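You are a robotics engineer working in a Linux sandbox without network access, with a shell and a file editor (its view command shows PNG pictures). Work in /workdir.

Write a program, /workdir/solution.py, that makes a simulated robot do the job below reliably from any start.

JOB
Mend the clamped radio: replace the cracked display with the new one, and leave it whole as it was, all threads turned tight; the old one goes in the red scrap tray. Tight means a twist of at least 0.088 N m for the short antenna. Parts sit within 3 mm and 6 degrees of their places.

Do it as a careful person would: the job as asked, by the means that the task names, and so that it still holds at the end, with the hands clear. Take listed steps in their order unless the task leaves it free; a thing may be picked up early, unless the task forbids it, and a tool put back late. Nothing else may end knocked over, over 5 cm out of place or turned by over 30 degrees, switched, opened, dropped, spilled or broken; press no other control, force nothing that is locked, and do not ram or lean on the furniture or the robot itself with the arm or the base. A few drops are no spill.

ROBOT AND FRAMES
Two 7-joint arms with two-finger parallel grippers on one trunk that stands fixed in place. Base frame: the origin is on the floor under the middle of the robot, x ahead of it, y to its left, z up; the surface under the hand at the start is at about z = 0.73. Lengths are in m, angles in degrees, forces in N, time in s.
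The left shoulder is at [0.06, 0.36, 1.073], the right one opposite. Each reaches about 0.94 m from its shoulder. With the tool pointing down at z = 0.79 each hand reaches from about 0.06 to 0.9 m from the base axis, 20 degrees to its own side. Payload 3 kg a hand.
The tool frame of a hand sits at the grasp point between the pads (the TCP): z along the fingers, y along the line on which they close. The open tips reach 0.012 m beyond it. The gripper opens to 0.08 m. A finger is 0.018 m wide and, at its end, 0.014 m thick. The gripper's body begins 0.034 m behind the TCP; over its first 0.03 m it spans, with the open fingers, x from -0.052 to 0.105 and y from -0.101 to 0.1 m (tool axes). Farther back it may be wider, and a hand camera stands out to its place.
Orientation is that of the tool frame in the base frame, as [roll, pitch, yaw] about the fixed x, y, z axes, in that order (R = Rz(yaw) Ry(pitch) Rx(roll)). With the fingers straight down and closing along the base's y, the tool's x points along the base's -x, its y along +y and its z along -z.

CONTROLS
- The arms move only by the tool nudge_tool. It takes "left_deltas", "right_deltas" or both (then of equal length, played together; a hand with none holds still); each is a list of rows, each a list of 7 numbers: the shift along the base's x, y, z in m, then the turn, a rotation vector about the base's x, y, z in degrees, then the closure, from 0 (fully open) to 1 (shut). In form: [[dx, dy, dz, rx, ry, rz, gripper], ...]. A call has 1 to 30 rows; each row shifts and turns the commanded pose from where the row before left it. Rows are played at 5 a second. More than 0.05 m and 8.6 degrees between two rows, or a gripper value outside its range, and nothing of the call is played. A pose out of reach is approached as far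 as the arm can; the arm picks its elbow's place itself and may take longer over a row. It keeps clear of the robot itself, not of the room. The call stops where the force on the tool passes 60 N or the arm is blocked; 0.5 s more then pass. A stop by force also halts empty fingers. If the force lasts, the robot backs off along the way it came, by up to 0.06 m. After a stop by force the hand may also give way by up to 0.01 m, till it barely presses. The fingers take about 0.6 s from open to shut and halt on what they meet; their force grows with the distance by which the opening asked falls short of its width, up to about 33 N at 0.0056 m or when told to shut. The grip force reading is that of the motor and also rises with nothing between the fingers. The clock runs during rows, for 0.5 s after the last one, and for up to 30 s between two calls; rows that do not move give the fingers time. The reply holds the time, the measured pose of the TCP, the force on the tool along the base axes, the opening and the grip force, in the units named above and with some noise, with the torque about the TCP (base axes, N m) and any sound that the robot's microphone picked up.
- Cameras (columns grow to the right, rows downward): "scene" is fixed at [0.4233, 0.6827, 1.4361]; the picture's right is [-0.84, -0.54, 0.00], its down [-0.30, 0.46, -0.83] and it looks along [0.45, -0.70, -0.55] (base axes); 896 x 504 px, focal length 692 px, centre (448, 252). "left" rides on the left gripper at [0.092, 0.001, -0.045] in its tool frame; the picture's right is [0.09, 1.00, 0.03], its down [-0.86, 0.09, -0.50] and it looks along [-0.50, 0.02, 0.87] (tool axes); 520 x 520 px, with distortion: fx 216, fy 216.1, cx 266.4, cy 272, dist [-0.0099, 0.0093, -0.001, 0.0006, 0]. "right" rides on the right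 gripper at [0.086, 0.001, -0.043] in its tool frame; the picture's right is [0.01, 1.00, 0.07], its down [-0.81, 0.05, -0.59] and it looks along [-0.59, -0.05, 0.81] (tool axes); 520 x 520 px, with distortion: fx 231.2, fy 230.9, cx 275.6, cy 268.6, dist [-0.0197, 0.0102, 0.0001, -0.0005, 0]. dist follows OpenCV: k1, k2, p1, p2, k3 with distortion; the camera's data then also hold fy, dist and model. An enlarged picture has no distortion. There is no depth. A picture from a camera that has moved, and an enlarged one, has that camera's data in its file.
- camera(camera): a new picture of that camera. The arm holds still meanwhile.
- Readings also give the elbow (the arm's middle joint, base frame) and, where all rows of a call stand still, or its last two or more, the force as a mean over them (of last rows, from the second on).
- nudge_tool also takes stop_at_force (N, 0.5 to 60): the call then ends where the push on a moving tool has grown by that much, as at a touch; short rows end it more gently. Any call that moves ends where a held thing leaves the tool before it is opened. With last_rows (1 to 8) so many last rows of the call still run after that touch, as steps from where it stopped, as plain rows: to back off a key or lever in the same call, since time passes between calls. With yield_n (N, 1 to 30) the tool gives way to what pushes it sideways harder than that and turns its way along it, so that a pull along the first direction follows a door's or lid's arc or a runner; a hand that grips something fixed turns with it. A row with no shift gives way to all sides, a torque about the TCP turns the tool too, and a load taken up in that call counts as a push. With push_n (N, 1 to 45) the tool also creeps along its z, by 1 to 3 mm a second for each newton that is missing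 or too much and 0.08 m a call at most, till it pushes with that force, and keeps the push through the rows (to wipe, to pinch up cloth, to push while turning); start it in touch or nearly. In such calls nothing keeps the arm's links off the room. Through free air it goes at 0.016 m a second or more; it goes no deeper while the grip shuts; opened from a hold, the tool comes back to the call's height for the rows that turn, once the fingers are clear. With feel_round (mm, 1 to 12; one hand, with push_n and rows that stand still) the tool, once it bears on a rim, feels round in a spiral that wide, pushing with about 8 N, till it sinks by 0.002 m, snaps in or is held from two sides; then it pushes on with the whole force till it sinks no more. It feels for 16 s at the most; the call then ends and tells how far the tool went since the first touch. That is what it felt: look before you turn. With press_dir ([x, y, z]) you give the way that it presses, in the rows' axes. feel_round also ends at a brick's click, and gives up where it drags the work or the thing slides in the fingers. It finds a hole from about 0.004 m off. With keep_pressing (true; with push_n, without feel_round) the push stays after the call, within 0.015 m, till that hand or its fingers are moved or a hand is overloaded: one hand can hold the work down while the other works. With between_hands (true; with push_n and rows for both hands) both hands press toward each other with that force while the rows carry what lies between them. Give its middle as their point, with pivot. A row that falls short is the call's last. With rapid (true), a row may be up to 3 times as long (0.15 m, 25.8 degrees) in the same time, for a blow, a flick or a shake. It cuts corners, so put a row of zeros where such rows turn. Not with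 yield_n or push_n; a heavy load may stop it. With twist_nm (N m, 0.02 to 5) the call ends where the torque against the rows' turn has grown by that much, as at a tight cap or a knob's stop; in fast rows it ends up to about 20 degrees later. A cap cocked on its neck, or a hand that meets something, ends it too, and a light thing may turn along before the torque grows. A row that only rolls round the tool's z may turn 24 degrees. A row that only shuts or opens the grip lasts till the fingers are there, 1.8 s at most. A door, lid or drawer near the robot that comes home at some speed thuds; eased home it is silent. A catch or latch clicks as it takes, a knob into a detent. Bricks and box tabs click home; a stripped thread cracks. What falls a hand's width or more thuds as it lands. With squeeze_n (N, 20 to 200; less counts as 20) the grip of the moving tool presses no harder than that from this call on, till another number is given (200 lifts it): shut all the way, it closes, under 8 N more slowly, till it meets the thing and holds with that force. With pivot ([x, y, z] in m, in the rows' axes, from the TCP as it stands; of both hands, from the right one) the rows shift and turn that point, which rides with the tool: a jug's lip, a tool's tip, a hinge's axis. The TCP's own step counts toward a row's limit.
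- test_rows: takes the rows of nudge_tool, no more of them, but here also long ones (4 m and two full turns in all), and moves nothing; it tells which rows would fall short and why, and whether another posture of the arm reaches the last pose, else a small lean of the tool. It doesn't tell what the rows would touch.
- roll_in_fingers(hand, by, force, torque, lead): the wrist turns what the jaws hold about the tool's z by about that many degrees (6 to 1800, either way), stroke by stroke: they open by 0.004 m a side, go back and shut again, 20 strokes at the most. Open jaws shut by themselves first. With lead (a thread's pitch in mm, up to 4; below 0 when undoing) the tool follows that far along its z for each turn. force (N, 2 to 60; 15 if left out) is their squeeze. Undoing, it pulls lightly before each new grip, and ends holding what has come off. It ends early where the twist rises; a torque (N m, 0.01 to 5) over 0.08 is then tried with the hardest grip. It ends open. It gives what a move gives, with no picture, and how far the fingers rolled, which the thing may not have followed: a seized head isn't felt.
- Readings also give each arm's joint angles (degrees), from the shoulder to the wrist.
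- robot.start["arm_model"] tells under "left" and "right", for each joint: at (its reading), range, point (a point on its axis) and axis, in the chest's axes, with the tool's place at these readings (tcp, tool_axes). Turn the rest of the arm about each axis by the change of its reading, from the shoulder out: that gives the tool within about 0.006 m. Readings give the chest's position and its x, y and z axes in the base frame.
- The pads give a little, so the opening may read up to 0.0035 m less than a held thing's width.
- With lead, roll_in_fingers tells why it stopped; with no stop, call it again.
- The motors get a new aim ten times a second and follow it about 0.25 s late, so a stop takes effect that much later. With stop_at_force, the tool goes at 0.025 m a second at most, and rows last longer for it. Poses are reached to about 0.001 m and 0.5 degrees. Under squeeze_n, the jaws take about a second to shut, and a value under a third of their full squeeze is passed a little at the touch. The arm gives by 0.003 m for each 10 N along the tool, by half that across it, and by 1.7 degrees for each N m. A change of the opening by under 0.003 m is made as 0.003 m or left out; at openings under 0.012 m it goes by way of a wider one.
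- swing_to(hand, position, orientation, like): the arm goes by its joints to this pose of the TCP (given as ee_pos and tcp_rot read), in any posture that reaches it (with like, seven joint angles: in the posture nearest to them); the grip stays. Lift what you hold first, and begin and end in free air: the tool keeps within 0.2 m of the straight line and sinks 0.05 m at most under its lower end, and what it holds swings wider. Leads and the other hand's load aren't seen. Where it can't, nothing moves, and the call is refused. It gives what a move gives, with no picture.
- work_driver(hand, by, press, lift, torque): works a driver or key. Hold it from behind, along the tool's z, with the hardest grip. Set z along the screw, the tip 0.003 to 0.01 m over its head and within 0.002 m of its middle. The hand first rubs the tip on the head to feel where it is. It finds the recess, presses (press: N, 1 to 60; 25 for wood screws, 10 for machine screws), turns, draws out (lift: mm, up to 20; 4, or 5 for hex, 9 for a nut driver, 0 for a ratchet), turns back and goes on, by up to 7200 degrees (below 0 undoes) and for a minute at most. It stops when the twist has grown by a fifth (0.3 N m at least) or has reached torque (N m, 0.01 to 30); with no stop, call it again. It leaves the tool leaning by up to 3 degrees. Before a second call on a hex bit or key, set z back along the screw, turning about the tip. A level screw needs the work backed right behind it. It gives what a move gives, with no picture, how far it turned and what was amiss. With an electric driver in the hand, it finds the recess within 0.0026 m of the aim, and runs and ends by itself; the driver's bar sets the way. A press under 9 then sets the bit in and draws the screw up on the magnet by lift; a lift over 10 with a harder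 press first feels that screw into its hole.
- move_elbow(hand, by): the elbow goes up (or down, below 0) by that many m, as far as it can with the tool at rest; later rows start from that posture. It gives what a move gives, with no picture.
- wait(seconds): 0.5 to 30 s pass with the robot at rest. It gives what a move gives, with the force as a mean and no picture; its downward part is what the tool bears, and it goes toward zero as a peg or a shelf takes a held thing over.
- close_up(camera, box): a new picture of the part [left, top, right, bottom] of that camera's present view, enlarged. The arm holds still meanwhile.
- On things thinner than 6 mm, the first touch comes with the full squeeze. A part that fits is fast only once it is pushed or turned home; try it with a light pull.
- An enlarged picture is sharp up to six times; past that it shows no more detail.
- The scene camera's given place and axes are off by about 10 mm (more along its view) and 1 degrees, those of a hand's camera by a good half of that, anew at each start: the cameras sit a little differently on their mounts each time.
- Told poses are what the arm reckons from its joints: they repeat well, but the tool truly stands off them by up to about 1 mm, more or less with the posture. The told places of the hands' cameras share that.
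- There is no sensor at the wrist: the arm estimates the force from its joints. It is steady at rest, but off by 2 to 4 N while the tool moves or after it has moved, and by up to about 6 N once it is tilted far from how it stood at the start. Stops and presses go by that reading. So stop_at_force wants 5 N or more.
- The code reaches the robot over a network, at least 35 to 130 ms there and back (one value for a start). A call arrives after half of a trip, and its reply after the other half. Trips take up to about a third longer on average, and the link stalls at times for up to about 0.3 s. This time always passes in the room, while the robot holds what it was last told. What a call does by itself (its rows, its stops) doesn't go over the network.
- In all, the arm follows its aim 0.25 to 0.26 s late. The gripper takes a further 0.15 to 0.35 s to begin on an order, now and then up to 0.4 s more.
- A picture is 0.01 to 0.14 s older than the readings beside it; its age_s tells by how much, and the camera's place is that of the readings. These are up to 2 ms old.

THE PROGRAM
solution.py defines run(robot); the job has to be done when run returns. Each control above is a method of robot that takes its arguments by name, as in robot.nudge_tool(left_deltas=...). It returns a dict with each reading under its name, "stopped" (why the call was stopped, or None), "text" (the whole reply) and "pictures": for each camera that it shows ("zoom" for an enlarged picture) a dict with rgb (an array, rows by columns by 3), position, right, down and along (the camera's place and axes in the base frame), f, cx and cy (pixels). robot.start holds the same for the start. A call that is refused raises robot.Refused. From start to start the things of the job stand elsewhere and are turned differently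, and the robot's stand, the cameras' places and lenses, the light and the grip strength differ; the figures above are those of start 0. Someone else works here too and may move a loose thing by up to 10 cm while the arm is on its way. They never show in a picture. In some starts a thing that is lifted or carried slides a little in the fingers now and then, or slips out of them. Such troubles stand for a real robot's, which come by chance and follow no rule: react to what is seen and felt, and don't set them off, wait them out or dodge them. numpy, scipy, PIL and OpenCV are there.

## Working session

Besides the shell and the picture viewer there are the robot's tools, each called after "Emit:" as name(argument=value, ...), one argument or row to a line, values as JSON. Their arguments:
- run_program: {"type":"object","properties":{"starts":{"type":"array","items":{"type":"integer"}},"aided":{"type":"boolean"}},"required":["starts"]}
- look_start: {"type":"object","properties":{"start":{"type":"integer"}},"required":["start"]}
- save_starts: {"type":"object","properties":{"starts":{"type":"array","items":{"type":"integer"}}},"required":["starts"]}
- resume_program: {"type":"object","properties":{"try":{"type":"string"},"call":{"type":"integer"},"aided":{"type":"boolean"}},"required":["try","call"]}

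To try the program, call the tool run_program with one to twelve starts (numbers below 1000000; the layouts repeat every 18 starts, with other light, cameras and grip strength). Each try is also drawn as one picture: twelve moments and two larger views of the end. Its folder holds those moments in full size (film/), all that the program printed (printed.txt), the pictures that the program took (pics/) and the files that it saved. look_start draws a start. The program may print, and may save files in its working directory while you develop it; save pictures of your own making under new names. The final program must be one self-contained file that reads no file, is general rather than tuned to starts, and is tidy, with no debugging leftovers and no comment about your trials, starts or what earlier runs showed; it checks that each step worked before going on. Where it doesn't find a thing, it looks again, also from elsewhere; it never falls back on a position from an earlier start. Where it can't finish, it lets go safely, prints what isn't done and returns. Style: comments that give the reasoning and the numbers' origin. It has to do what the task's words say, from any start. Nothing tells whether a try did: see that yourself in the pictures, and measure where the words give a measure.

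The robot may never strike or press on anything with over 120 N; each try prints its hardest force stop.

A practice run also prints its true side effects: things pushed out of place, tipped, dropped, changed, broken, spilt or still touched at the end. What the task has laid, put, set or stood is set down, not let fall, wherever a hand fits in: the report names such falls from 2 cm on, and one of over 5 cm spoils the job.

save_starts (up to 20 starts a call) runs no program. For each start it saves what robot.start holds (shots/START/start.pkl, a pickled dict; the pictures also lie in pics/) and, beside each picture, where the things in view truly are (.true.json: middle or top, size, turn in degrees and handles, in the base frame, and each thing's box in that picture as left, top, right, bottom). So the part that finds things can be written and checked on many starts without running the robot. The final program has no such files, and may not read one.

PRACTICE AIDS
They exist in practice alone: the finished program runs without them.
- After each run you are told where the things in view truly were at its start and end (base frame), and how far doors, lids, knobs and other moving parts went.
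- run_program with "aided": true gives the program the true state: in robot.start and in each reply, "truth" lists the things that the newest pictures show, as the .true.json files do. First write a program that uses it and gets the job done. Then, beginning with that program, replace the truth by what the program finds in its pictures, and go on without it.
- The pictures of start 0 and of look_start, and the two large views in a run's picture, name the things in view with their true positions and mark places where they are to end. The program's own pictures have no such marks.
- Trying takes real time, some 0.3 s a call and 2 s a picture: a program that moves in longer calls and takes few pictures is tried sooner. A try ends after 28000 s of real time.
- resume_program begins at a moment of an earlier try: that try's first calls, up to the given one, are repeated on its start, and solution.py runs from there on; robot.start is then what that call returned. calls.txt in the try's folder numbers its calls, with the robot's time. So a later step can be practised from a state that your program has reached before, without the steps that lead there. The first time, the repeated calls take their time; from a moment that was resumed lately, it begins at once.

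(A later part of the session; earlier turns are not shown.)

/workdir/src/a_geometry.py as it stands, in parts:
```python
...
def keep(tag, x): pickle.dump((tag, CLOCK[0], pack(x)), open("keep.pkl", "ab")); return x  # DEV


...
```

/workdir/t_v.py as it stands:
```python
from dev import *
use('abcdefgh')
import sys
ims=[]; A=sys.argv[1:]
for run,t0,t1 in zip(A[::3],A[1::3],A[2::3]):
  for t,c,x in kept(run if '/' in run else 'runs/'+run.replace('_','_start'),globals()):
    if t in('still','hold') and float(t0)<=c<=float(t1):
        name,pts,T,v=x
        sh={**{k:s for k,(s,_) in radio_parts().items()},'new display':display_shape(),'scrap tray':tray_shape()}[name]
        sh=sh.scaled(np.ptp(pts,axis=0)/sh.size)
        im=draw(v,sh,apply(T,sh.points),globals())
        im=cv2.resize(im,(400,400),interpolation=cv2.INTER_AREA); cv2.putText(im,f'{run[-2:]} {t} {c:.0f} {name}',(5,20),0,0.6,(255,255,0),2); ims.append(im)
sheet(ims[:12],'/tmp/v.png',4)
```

View /tmp/v.png

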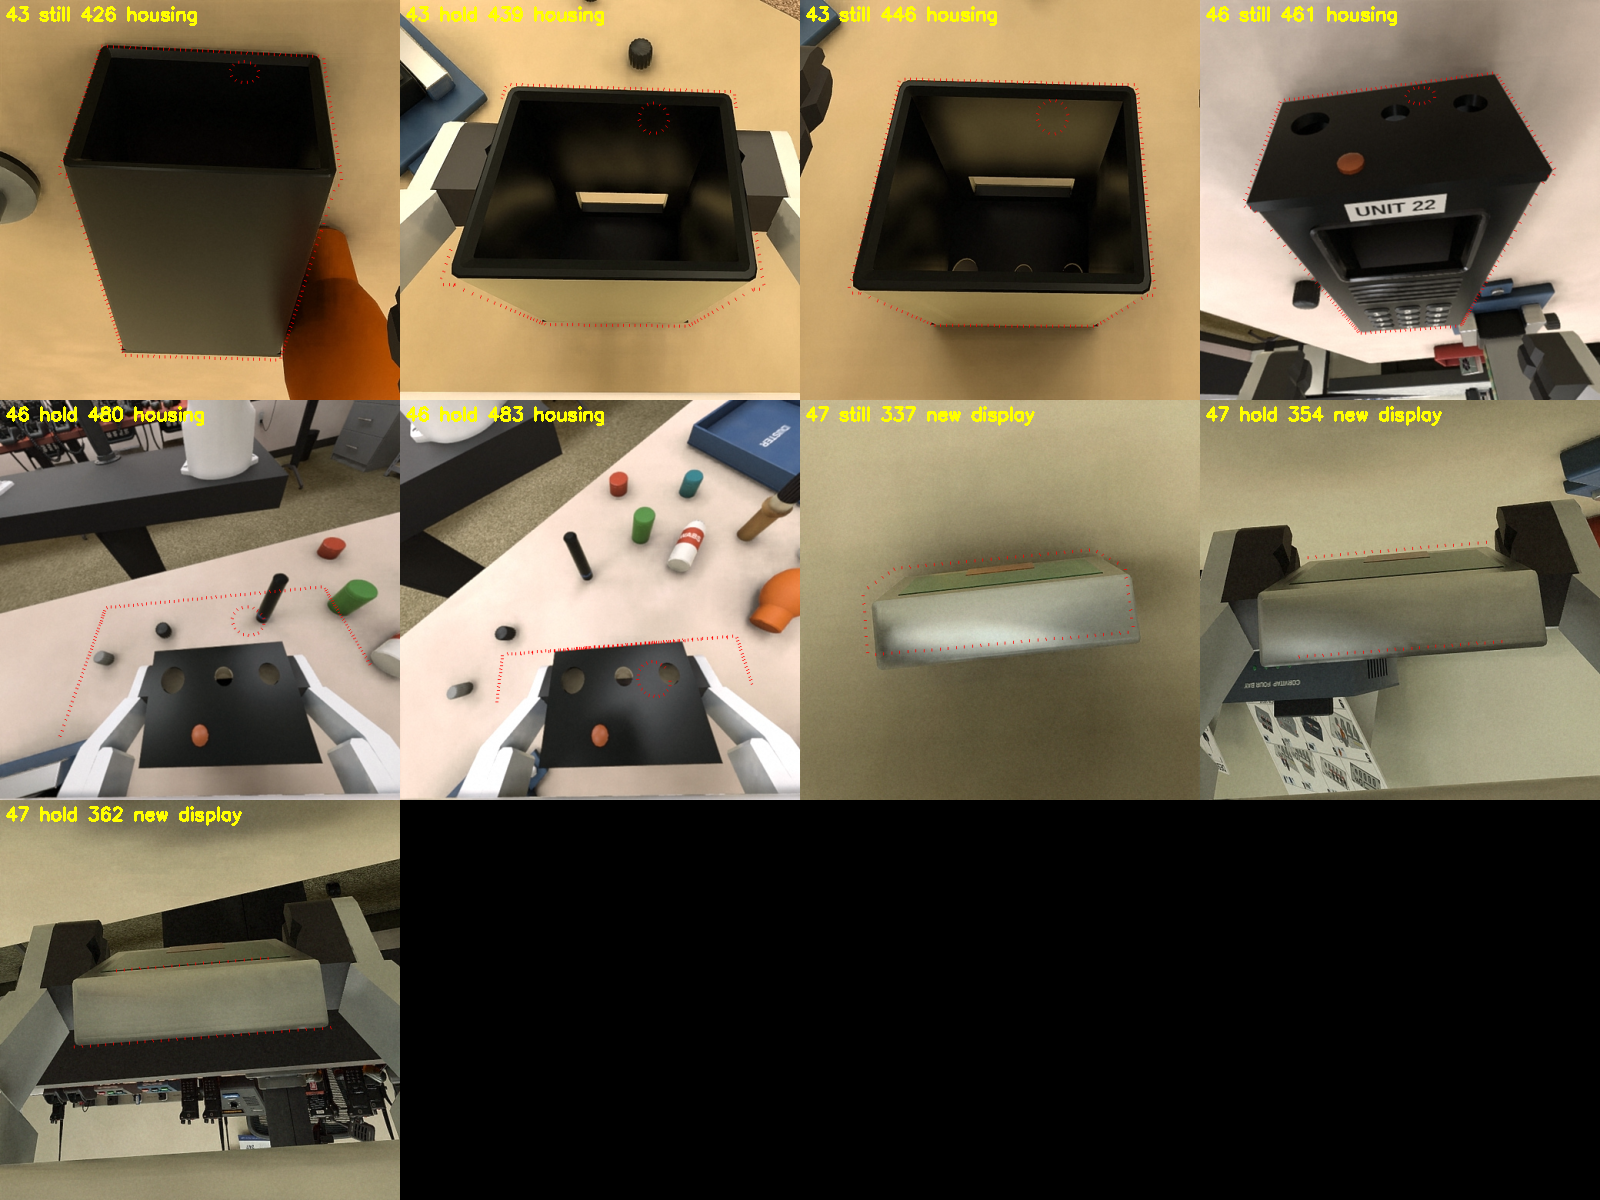

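```bash
cd /workdir
awk '$1>405 && $1<482' runs/027_start48/log.txt | cut -c1-130 | grep -v plan; awk '$1>528 && $1<540' runs/027_start53/log.txt | cut -c1-150;  awk '$1>305 && $1<380' runs/027_start51/log.txt | cut -c1-130 | grep -v candid; python t_v.py 026_3 495 583 027_48 508 530
```

```text
 407.7 still channel knob 0.89 [0.1 2.  0. ] 0.0
 415.6 close channel knob 0.0138 0.0145 [-0.6  1.5  0.2]
 420.7 hold channel knob 0.79 [ 3.  -0.1 -0.2] [  0. -12.  -0.]
 420.7 RECOVER the channel knob has slid in the fingers
 420.7 placing channel knob left [0.6601 0.2161 0.6992] [ 12.  -0. -90.]
 424.8 hold channel knob 0.88 [-1.0265  0.0552  0.8464] [ 0. -0.  0.]
 429.2 set down channel knob 0.9
 431.5 still channel knob 0.93 [-0.2  1.8  0. ] 0.0
 431.5 pick channel knob left [0.6603 0.2195 0.6997] [ -0.   0. -90.]
 433.2 still channel knob 0.94 [-0.1  1.2  0. ] 0.0
 438.5 close channel knob 0.0139 0.0145 [ 0.5  1.3 -0.4]
 443.6 hold channel knob 0.7 [2.5 0.  0.1] [-0.  0. -0.]
 447.6 slide channel knob [0. 0.] [-0.1  0.3 11.5]
 455.3 slide channel knob [-0.4  0.7] [-0.4  1.3  2.5]
 466.1 !! snap stopped in row 19 (left hand): the force on the tool changed by as much as was asked; the  [0.7596 0.0751 0.8658]
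 466.1 press channel knob 48 1.5 2.2
 466.9 still channel knob 1.0 [-0.1423  1.013   0.    ] 0.0
 466.9 ===== fit the volume knob
 466.9 pick volume knob left [0.6007 0.1695 0.6997] [ -0.   0. -45.]
 470.3 still volume knob 0.91 [-1.5  1.9  0. ] 0.0
 476.6 close volume knob 0.0 0.0184 [0.67 1.1  0.11]
 477.9 RECOVER the volume knob is not where it should be
 528.9 still housing 0.75 [ 0.8121 -0.4827  0.    ] 0.0
 528.9 ===== fit the channel knob
 528.9 pick channel knob left [0.5971 0.1513 0.7075] [   0.   -0. -120.]
 534.6 untwist [-9.9, 25.8, 31.2] [12.1, 22.5, 9.2] 0.0003
 536.3 still channel knob 0.0 [0. 0. 0.] 0.0
 536.3 RECOVER the channel knob is not where it should be
 308.4 still new display 0.95 [-0.1 -1.3  0. ] 0.5
 313.5 close new display 0.0409 0.0413 [ 0.8 -2.6 -1.6]
 317.2 !! thud stopped in row 9 (left hand): the held thing left the tool; the commanded pose is now the  [0.6852 0.0134 0.965 ]
 317.2 RECOVER the new display is not where it should be
 353.6   ways [0.57 0.47 0.42 0.45 0.46 0.45 0.42 0.41]
 353.6   ways [0.54 0.65 0.52 0.47 0.47 0.49 0.43 0.45]
 353.6 locate new display 0.65 [0.6909 0.0275 0.7299]
 353.6 pick new display left [0.6921 0.0313 0.7648] [  -0.    0. -107.]
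 363.8 still new display 0.92 [-0.6112 -1.1122  0.    ] 0.6
 371.1 close new display 0.0409 0.0413 [ 0.1 -2.8  0.6]
 373.8 !! None stopped in row 4 (left hand): the held thing left the tool; the commanded pose is now the  [0.6915 0.0302 0.8965]
 373.8 RECOVER the new display is not where it should be
```

View /tmp/v.png

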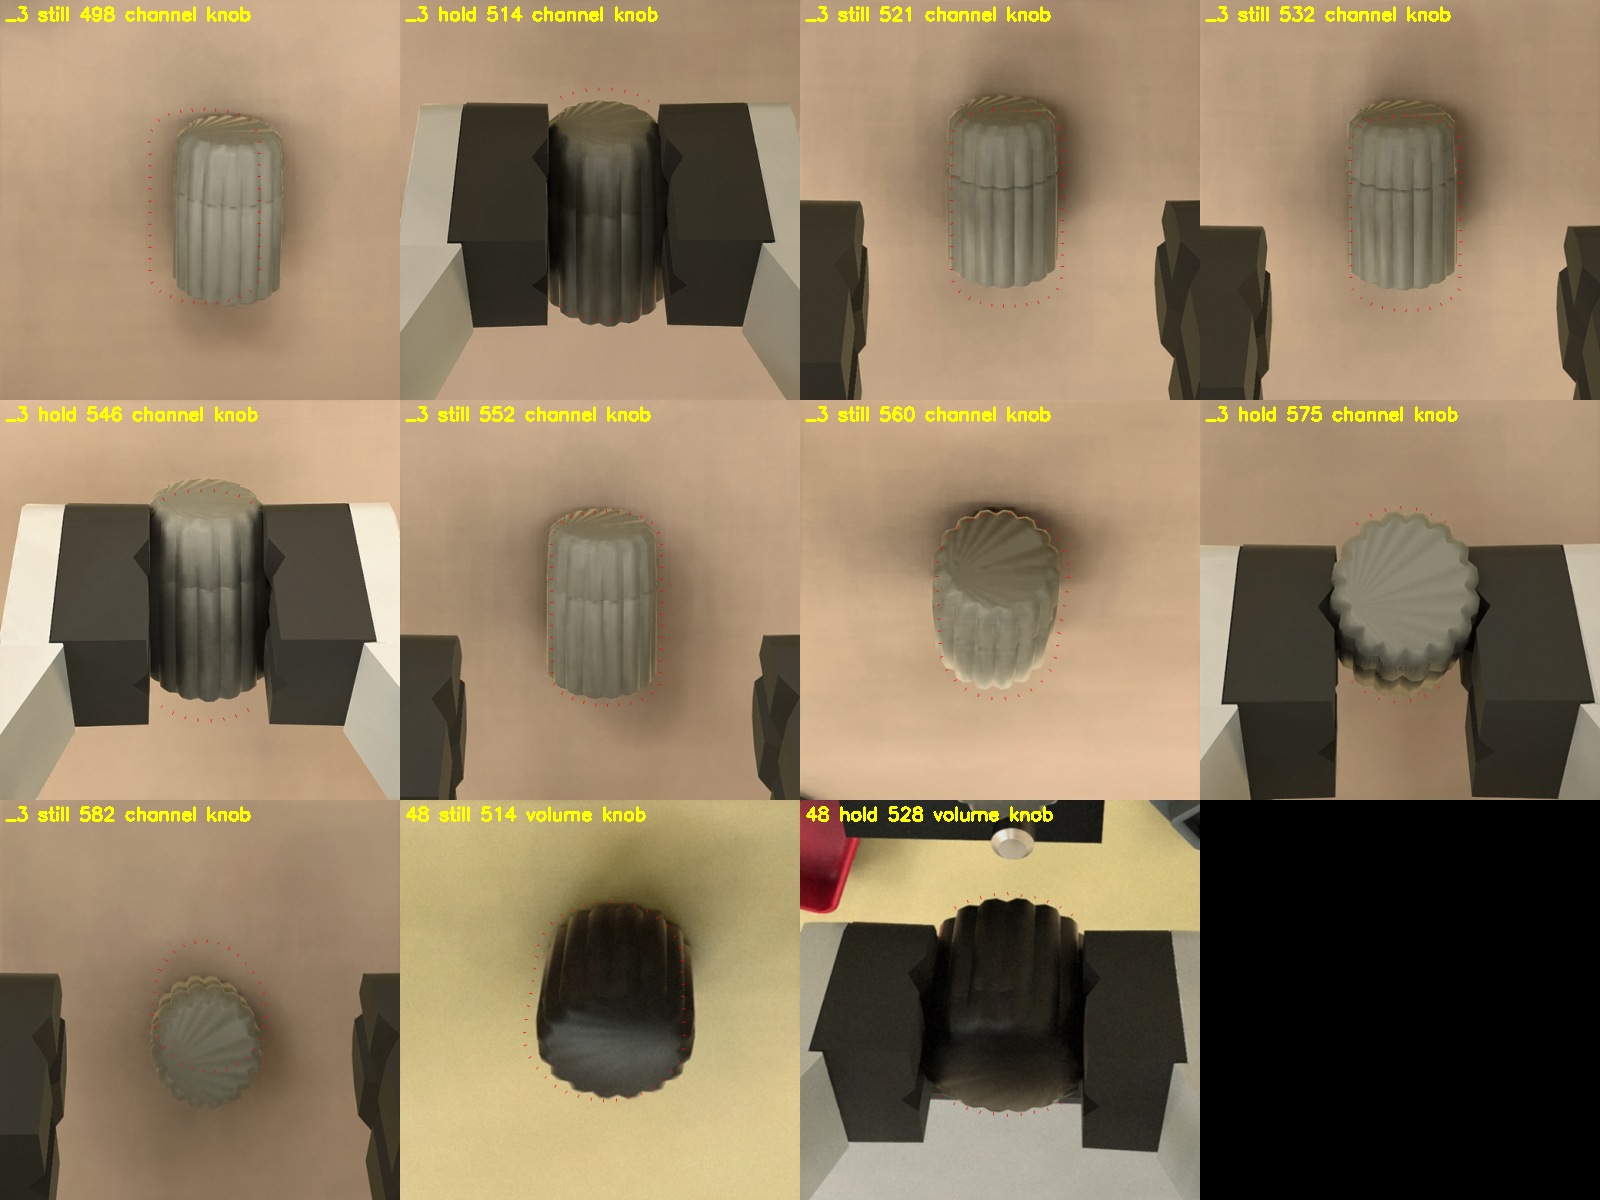

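```bash
cd /workdir && wc -l src/*.py && cat src/a_geometry.py src/b_fit.py
```

```text
  192 src/a_geometry.py
  257 src/b_fit.py
  131 src/c_models.py
   61 src/d_table.py
  263 src/e_hand.py
  328 src/f_bench.py
  235 src/g_handling.py
  246 src/h_job.py
 1713 total
"""Mend the clamped radio: strip it, swap its display and build it up again."""
import contextlib
import copy

import cv2
import numpy as np
from scipy import ndimage
from scipy.spatial import ConvexHull, cKDTree
from scipy.spatial.transform import Rotation

X, Y, Z = np.eye(3)
TABLE = 0.72  # the table's rough height; its true one is found with the radio
HIGH = TABLE + 0.4  # the antenna and the leaflet stand under 0.3 m tall
TRAY_FLOOR = 0.0035  # over the table
TIPS = 0.012  # how far the fingers reach beyond the TCP
CLOCK = [0]  # DEV
def log(*a): print(f"{CLOCK[0]:6.1f}", *[np.round(x, 4) if isinstance(x, np.ndarray) and abs(x).max() < 1.2 else np.round(x, 1) if isinstance(x, np.ndarray) else x for x in a], file=open("log.txt", "a"))  # DEV
np.set_printoptions(suppress=True)  # DEV
import pickle  # DEV
def pack(x): return {"VIEW": {**vars(x), "channels": {}, "rgb": cv2.imencode(".jpg", x.rgb, [1, 97, cv2.IMWRITE_JPEG_SAMPLING_FACTOR, cv2.IMWRITE_JPEG_SAMPLING_FACTOR_444])[1], "usable": cv2.imencode(".png", x.usable)[1]}} if isinstance(x, View) else [pack(y) for y in x] if isinstance(x, (list, tuple)) else x  # DEV
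def keep(tag, x): pickle.dump((tag, CLOCK[0], pack(x)), open("keep.pkl", "ab")); return x  # DEV


class Failed(Exception):
    """A step cannot be done."""


class Mishap(Exception):
    """A step has gone wrong in a way that calls for another try."""


class Lost(Mishap):
    """A thing is not where it was believed to be: it has slipped, or was moved."""

    def __init__(self, thing, hand):
        super().__init__(f"the {thing.name} is not where it should be")
        self.thing, self.near = thing, hand.T[:3, 3]


# ---------------------------------------------------------------------------
# Poses (4 x 4 matrices; metres and degrees)
# ---------------------------------------------------------------------------

def pose(place=(0, 0, 0), turn=(0, 0, 0)):
    """A pose from a place and a rotation vector."""
    T = np.eye(4)
    T[:3, :3] = cv2.Rodrigues(np.radians(np.asarray(turn, float)))[0]
    T[:3, 3] = place
    return T


def inv(T):
    out = np.eye(4)
    out[:3, :3] = T[:3, :3].T
    out[:3, 3] = -T[:3, :3].T @ T[:3, 3]
    return out


def apply(T, points):
    return np.asarray(points) @ T[:3, :3].T + T[:3, 3]


def shifted(T, by):
    return pose(by) @ T


def at_height(T, z):
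    return shifted(T, (z - T[2, 3]) * Z)


def turn_between(A, B):
    """The rotation vector, in base axes, that turns A into B."""
    return Rotation.from_matrix(B[:3, :3] @ A[:3, :3].T).as_rotvec(degrees=True)


def apart(A, B):
    """Distance and angle between two poses."""
    return np.linalg.norm(A[:3, 3] - B[:3, 3]), np.linalg.norm(turn_between(A, B))


def unit(vectors):
    return vectors / (np.linalg.norm(vectors, axis=-1, keepdims=True) + 1e-12)


def dot(a, b):
    return np.sum(a * b, axis=-1, keepdims=True)


def heading(vector):
    return np.degrees(np.arctan2(vector[1], vector[0]))


def wrap(angle):
    return (angle + 180) % 360 - 180


def grid(*axes):
    return np.stack(np.meshgrid(*axes, indexing="ij"), -1).reshape(-1, len(axes))


def span(half, step):
    count = int(round(half / step))
    return np.arange(-count, count + 1) * step


def tool_pose(place, yaw=0.0, tilt=0.0):
    """Fingers down with the camera looking toward yaw; tilt swings them that way too."""
    return pose(place, yaw * Z) @ pose(turn=(180 - tilt) * Y)


# ---------------------------------------------------------------------------
# Pictures
# ---------------------------------------------------------------------------

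class View:
    """A picture with its camera: T has the picture's right, down and along as axes."""

    def __init__(self, picture, correction=np.eye(4)):
        self.rgb = np.asarray(picture["rgb"], np.uint8)
        axes = np.column_stack([picture[k] for k in ("right", "down", "along")])
        told = pose(picture["position"])
        told[:3, :3] = Rotation.from_matrix(axes).as_matrix()
        self.T = told @ correction
        self.f = np.array([picture["f"], picture.get("fy", picture["f"])], float)
        # The camera's data count from the picture's corner, arrays from a pixel's middle.
        self.centre = np.array([picture["cx"], picture["cy"]]) - 0.5
        self.dist = picture.get("dist")
        self.size = np.array(self.rgb.shape[1::-1])
        self.usable = np.zeros(self.rgb.shape[:2], np.uint8)
        self.usable[3:-3, 3:-3] = 1
        self.channels = {}

    def channel(self, name):
        """An image that is higher, by some tenths, on things of this colour ("any": all three)."""
        if name not in self.channels:
            rgb = cv2.GaussianBlur(self.rgb.astype(np.float32), (0, 0), 0.8)
            (r, g, b), grey = cv2.split(rgb), rgb.mean(2)
            if name == "any":
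                image = np.sqrt(rgb / 255)
            elif name in ("dark", "light"):
                image = np.sqrt(grey / 255) * (1 if name == "light" else -1)
            else:
                excess = {"red": r - g, "green": g - r, "blue": b - r}
                image = 0.5 * excess[name] / (grey + 30)  # the 30 keeps the grain of black quiet
            self.channels[name] = image
        return self.channels[name]

    def hide(self, points, margin=0.001):
        """Leave out what lies behind a convex body given by its corners."""
        hull = cv2.convexHull(np.round(self.project(points)).astype(np.int32))
        cv2.fillConvexPoly(self.usable, hull, 0)
        width = 1 + 2 * int(np.ceil(margin * self.scale_at(np.mean(points, 0))))
        cv2.polylines(self.usable, [hull], True, 0, width)

    def project(self, points):
        local = apply(inv(self.T), points)
        xy = local[..., :2] / np.maximum(local[..., 2:], 1e-3)
        if self.dist is not None:
            k1, k2, p1, p2, k3 = self.dist
            x, y = xy[..., 0], xy[..., 1]
            r2 = np.minimum(x * x + y * y, 4.0)  # the polynomial holds inside the picture only
            gain = 1 + r2 * (k1 + r2 * (k2 + r2 * k3))
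            xy = np.stack([x * gain + 2 * p1 * x * y + p2 * (r2 + 2 * x * x),
                           y * gain + 2 * p2 * x * y + p1 * (r2 + 2 * y * y)], -1)
        return np.clip(xy * self.f + self.centre, -1e4, 1e4)

    def rays(self, pixels):
        xy = (np.asarray(pixels, float).reshape(-1, 2) - self.centre) / self.f
        if self.dist is not None:
            xy = cv2.undistortPoints(xy[:, None], np.eye(3), np.array(self.dist, float))[:, 0]
        rays = np.column_stack([xy, np.ones(len(xy))]) @ self.T[:3, :3].T
        return rays / np.linalg.norm(rays, axis=1, keepdims=True)

    def on_level(self, pixels, z):
        """Where the rays through these pixels meet the height z."""
        rays = self.rays(pixels)
        return self.T[:3, 3] + rays * ((z - self.T[2, 3]) / np.minimum(rays[:, 2:], -1e-3))

    def scale_at(self, point):
        """Pixels per metre at a point."""
        return self.f[0] / max(apply(inv(self.T), point)[2], 0.02)


def sample(image, pixels, outside=0.0):
    """An image's values at pixels of any array shape, interpolated."""
    flat = np.asarray(pixels, np.float32).reshape(-1, 2)
    count = len(flat)
    width = min(max(count, 1), 4096)  # remap takes no more than 32767 a side
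    flat = np.pad(flat, ((0, -max(count, 1) % width + (count == 0)), (0, 0)))
    values = cv2.remap(image, flat.reshape(-1, width, 2), None, cv2.INTER_LINEAR,
                       borderValue=(outside,) * 3)
    return values.reshape(-1, *image.shape[2:])[:count].reshape(np.shape(pixels)[:-1] + image.shape[2:])


# ---------------------------------------------------------------------------
# Fitting a model's edges to pictures
# ---------------------------------------------------------------------------

class Shape:
    """Convex solids, seen by their silhouettes, and flat marks, seen by their borders."""

    def __init__(self):
        self.points = np.zeros((0, 3))
        self.solids = []
        self.marks = []

    def add(self, points):
        first = len(self.points)
        self.points = np.vstack([self.points, points])
        return np.arange(first, len(self.points))

    def solid(self, points, colour):
        """With no colour the solid only hides the others."""
        self.solids.append((self.add(points), colour))

    def mark(self, points, colour, closed=True):
        """The corners run anticlockwise as seen from outside; two make a lone edge."""
        self.marks.append((self.add(points), colour, closed))

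    def join(self, other, T):
        index = self.add(apply(T, other.points))
        self.solids += [(index[i], colour) for i, colour in other.solids]
        self.marks += [(index[i], colour, closed) for i, colour, closed in other.marks]

    def scaled(self, scale):
        shape = copy.copy(self)
        shape.points = self.points * scale
        return shape

    def marks_only(self):
        shape = copy.copy(self)
        shape.solids = []
        return shape

    @property
    def size(self):
        return np.ptp(self.points, axis=0)

    @property
    def middle(self):
        return (self.points.min(0) + self.points.max(0)) / 2


def within(hull, pixels):
    """Which pixels lie inside a convex polygon that runs anticlockwise in the picture."""
    sides = np.roll(hull, -1, 0) - hull
    away = pixels[:, None] - hull
    return (sides[:, 0] * away[..., 1] - sides[:, 1] * away[..., 0] <= 0).all(1)


def fall_off(image, pixels, step):
    return sample(image, pixels - step, np.nan) - sample(image, pixels + step, np.nan)


class Outline:
    """Samples along the edges of a placed shape that one view should show."""

    def __init__(self, view, shape, points, spacing):
        pixels = view.project(points).astype(np.float32)
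        hulls = [i[cv2.convexHull(pixels[i], clockwise=True, returnPoints=False)[:, 0]]
                 for i, _ in shape.solids]
        paths = [(np.append(hull, hull[0]), colour, n)
                 for n, (hull, (_, colour)) in enumerate(zip(hulls, shape.solids)) if colour]
        for i, colour, closed in shape.marks:
            normal = np.cross(points[i[1]] - points[i[0]], points[i[-1]] - points[i[1]])
            sight = view.T[:3, 3] - points[i[0]]
            if normal @ sight >= 0.15 * np.linalg.norm(normal) * np.linalg.norm(sight):
                paths.append((np.append(i, i[0]) if closed else i, colour, None))
        self.view = view
        self.scale = view.scale_at(points.mean(0))
        self.unseen = 0
        rows, self.colours = [np.zeros((0, 8))], sorted({colour for _, colour, _ in paths})
        for path, colour, own in paths:
            steps = np.diff(pixels[path], axis=0)
            lengths = np.linalg.norm(steps, axis=1) + 1e-6
            ends = np.cumsum(lengths)
            count = int(np.clip(ends[-1] / (spacing * self.scale), 4, 400))
            along = (np.arange(count) + 0.5) * ends[-1] / count
            k = np.searchsorted(ends, along)
            share = 1 - (ends[k] - along) / lengths[k]
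            at = pixels[path[k]] + share[:, None] * steps[k]
            outward = np.column_stack([-steps[k, 1], steps[k, 0]]) / lengths[k, None]
            keep = sample(view.usable, at) > 0
            self.unseen += min(count - keep.sum(), 40)
            if own is not None:
                for n, hull in enumerate(hulls):
                    if n != own:
                        keep &= ~within(pixels[hull], at + 2 * outward)
            rows.append(np.column_stack([path[k], path[k + 1], share, at, outward,
                                         np.full(count, self.colours.index(colour))])[keep])
        rows = np.vstack(rows)
        self.first, self.second = rows[:, 0].astype(int), rows[:, 1].astype(int)
        self.share, self.outward, self.colour = rows[:, 2:3], rows[:, 5:7], rows[:, 7]

    def __len__(self):
        return len(self.first)

    def points(self, corners):
        return corners[self.first] * (1 - self.share) + corners[self.second] * self.share

    def contrast(self, pixels, step, breadth=0):
        """How much each sample's colour falls off from step pixels inside to as many outside.

        pixels has the shape (..., samples, 2); breadth averages along the edge.
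        """
        out = np.zeros(pixels.shape[:-1], np.float32)
        for n, colour in enumerate(self.colours):
            mine, image = self.colour == n, self.view.channel(colour)
            across, along = self.outward[mine], self.outward[mine, ::-1] * (1, -1)
            at = np.array([pixels[..., mine, :] + 2 * k * along for k in range(-breadth, breadth + 1)])
            drop = fall_off(image, at, step * across).mean(0)
            if colour == "any":  # clutter changes as much along the edge as across it
                stray = fall_off(image, at, step * along).mean(0)
                drop = np.linalg.norm(drop, axis=-1) - np.linalg.norm(stray, axis=-1)
            out[..., mine] = drop
        return np.nan_to_num(out)

    def nearest_edges(self, corners, reach):
        """The best edge across each sample, and whether it is a clear one."""
        at = self.view.project(self.points(corners))
        half = max(3, int(reach * self.scale))
        offsets = np.arange(-half - 1, half + 2)
        across = at + offsets[:, None, None] * self.outward
        drop = self.contrast(across, 1.25, 1) * sample(self.view.usable, across)
        nearness = 1 - 0.5 * (offsets[1:-1, None] / half) ** 2
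        best = 1 + np.argmax(drop[1:-1] * nearness, axis=0)
        before, peak, after = (drop[best + n, np.arange(len(at))] for n in (-1, 0, 1))
        fine = np.clip(0.5 * (after - before) / np.maximum(2 * peak - before - after, 1e-6), -1, 1)
        clear = (peak > 0.025) & (peak >= before) & (peak >= after)  # grain gives up to 0.015
        return at + (offsets[best] + fine)[:, None] * self.outward, clear


def score_shifts(views, shape, points, shifts, slack):
    """How well the shape, moved by each shift, shows in the views: 0 not at all, 1 fully.

    Its colour has to fall off from slack inside each edge to slack outside of it.
    """
    total, count = np.zeros(len(shifts)), 0
    for view in views:
        outline = Outline(view, shape, points, 0.002 + 1.5 * slack)
        count += len(outline) + outline.unseen / 2  # a scrap of outline matches too easily
        if len(outline):
            at = view.project(outline.points(points) + shifts[:, None])
            drop = outline.contrast(at, max(1.5, slack * outline.scale))
            total += np.tanh(drop / 0.12).sum(1)
    return total / max(count, 12)


def fit(scenes, start, spread, reaches):
    """Least-squares fit of parameters to edges, searched in ever narrower bands.

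    Each scene is (view, shape, place), where place(parameters) gives the shape's
    points in the base frame. spread is how far each parameter may lie from start.
    Returns the parameters and the share of the samples that lie on an edge.
    """
    start, spread = np.asarray(start, float), np.asarray(spread, float)
    x, support = np.zeros(len(start)), 0.0
    for reach in reaches:
        matches, clear = [], []
        for view, shape, place in scenes:
            corners = place(start + x * spread)
            outline = Outline(view, shape, corners, 0.001)
            if len(outline):
                edges, good = outline.nearest_edges(corners, reach)
                matches.append((outline, place, edges))
                clear.append(good)
        if sum(map(len, clear)) < 10:
            return start, 0.0
        clear = np.concatenate(clear)

        def misfit(x):
            return np.concatenate([
                ((o.view.project(o.points(place(start + x * spread))) - edges) * o.outward).sum(1) / o.scale
                for o, place, edges in matches])

        error = misfit(x)
        slopes = np.column_stack([(misfit(x + 0.01 * e) - error) / 0.01 for e in np.eye(len(x))])
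        step = np.zeros(len(x))
        for width in reach * np.array([0.6, 0.4, 0.25, 0.25, 0.25]):
            # An edge is good to about 0.15 mm; far ones belong to something else.
            weight = clear / (1 + ((error + slopes @ step) / width) ** 2) ** 2 / 0.00015 ** 2
            step = np.linalg.solve(slopes.T * weight @ slopes + np.eye(len(x)),
                                   -slopes.T @ (weight * error) - x)
        x = x + step
        support = np.mean(clear & (np.abs(error + slopes @ step) < 0.6 * reach))
    return start + x * spread, support


def refine(views, shape, T, slop, reaches, stretches=np.zeros((0, 3))):
    """Fit a shape's pose, and its scale along the given stretches.

    slop is how far T may be off: three shifts and three turns about the shape's middle.
    Returns the support, the pose and the scale.
    """
    moves, middle = np.diag(slop)[np.nonzero(slop)], apply(T, shape.middle)

    def placed(x):
        move = x[:len(moves)] @ moves
        return pose(middle + move[:3], move[3:]) @ shifted(T, -middle), 1 + x[len(moves):] @ stretches

    def points(x):
        T, scale = placed(x)
        return apply(T, shape.points * scale)

    count = len(moves) + len(stretches)
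    x, support = fit([(view, shape, points) for view in views], np.zeros(count), np.ones(count), reaches)
    return (support, *placed(x))


def search(views, shape, turns, places, slack, count=1, bonus=0):
    """The best (score, pose) pairs, 3 cm apart or more, of all these turns at all these places."""
    scores = np.zeros((len(turns), len(places)))
    # An outline changes little within 0.1 m, so places are scored tile by tile.
    tiles = np.floor((places - places.min(0)) / 0.1) @ (1, 100, 10000)
    for tile in np.unique(tiles):
        mine = tiles == tile
        middle = places[mine].mean(0)
        for n, T in enumerate(turns):
            scores[n, mine] = score_shifts(views, shape, apply(T, shape.points) + middle,
                                           places[mine] - middle, slack)
    scores += bonus
    found = []
    while len(found) < count and scores.max() > -np.inf:
        n, k = np.unravel_index(scores.argmax(), scores.shape)
        found.append((scores[n, k], shifted(turns[n], places[k])))
        scores[:, np.linalg.norm(places - places[k], axis=1) < 0.03] = -np.inf
    return found


def narrow(views, shape, T, step, level=True):
    """Home in on a pose that is good to about step, with ever finer searches."""
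    radius = np.ptp(apply(T, shape.points)[:, :2], axis=0).max() / 2
    while step > 0.0015:
        step /= 2
        middle, steps = apply(T, shape.middle), span(2 * step, step)
        turns = [pose(turn=np.degrees(s / radius) * Z) @ shifted(T, -middle) for s in steps]
        (_, T), = search(views, shape, turns, middle + grid(steps, steps, [0] if level else steps), step)
    return T


def confirm(view, shape, poses, slop, reaches):
    """The (support, pose) of a fit from the first pose, or from another if that is clearly better."""
    first, *others = (refine([view], shape, T, slop, reaches)[:2] for T in poses)
    return best([first, *(other for other in others if other[0] > first[0] + 0.12)])


def best(results):
    """Of tuples that begin with a score, the one with the highest."""
    return max(results, key=lambda result: result[0])
```

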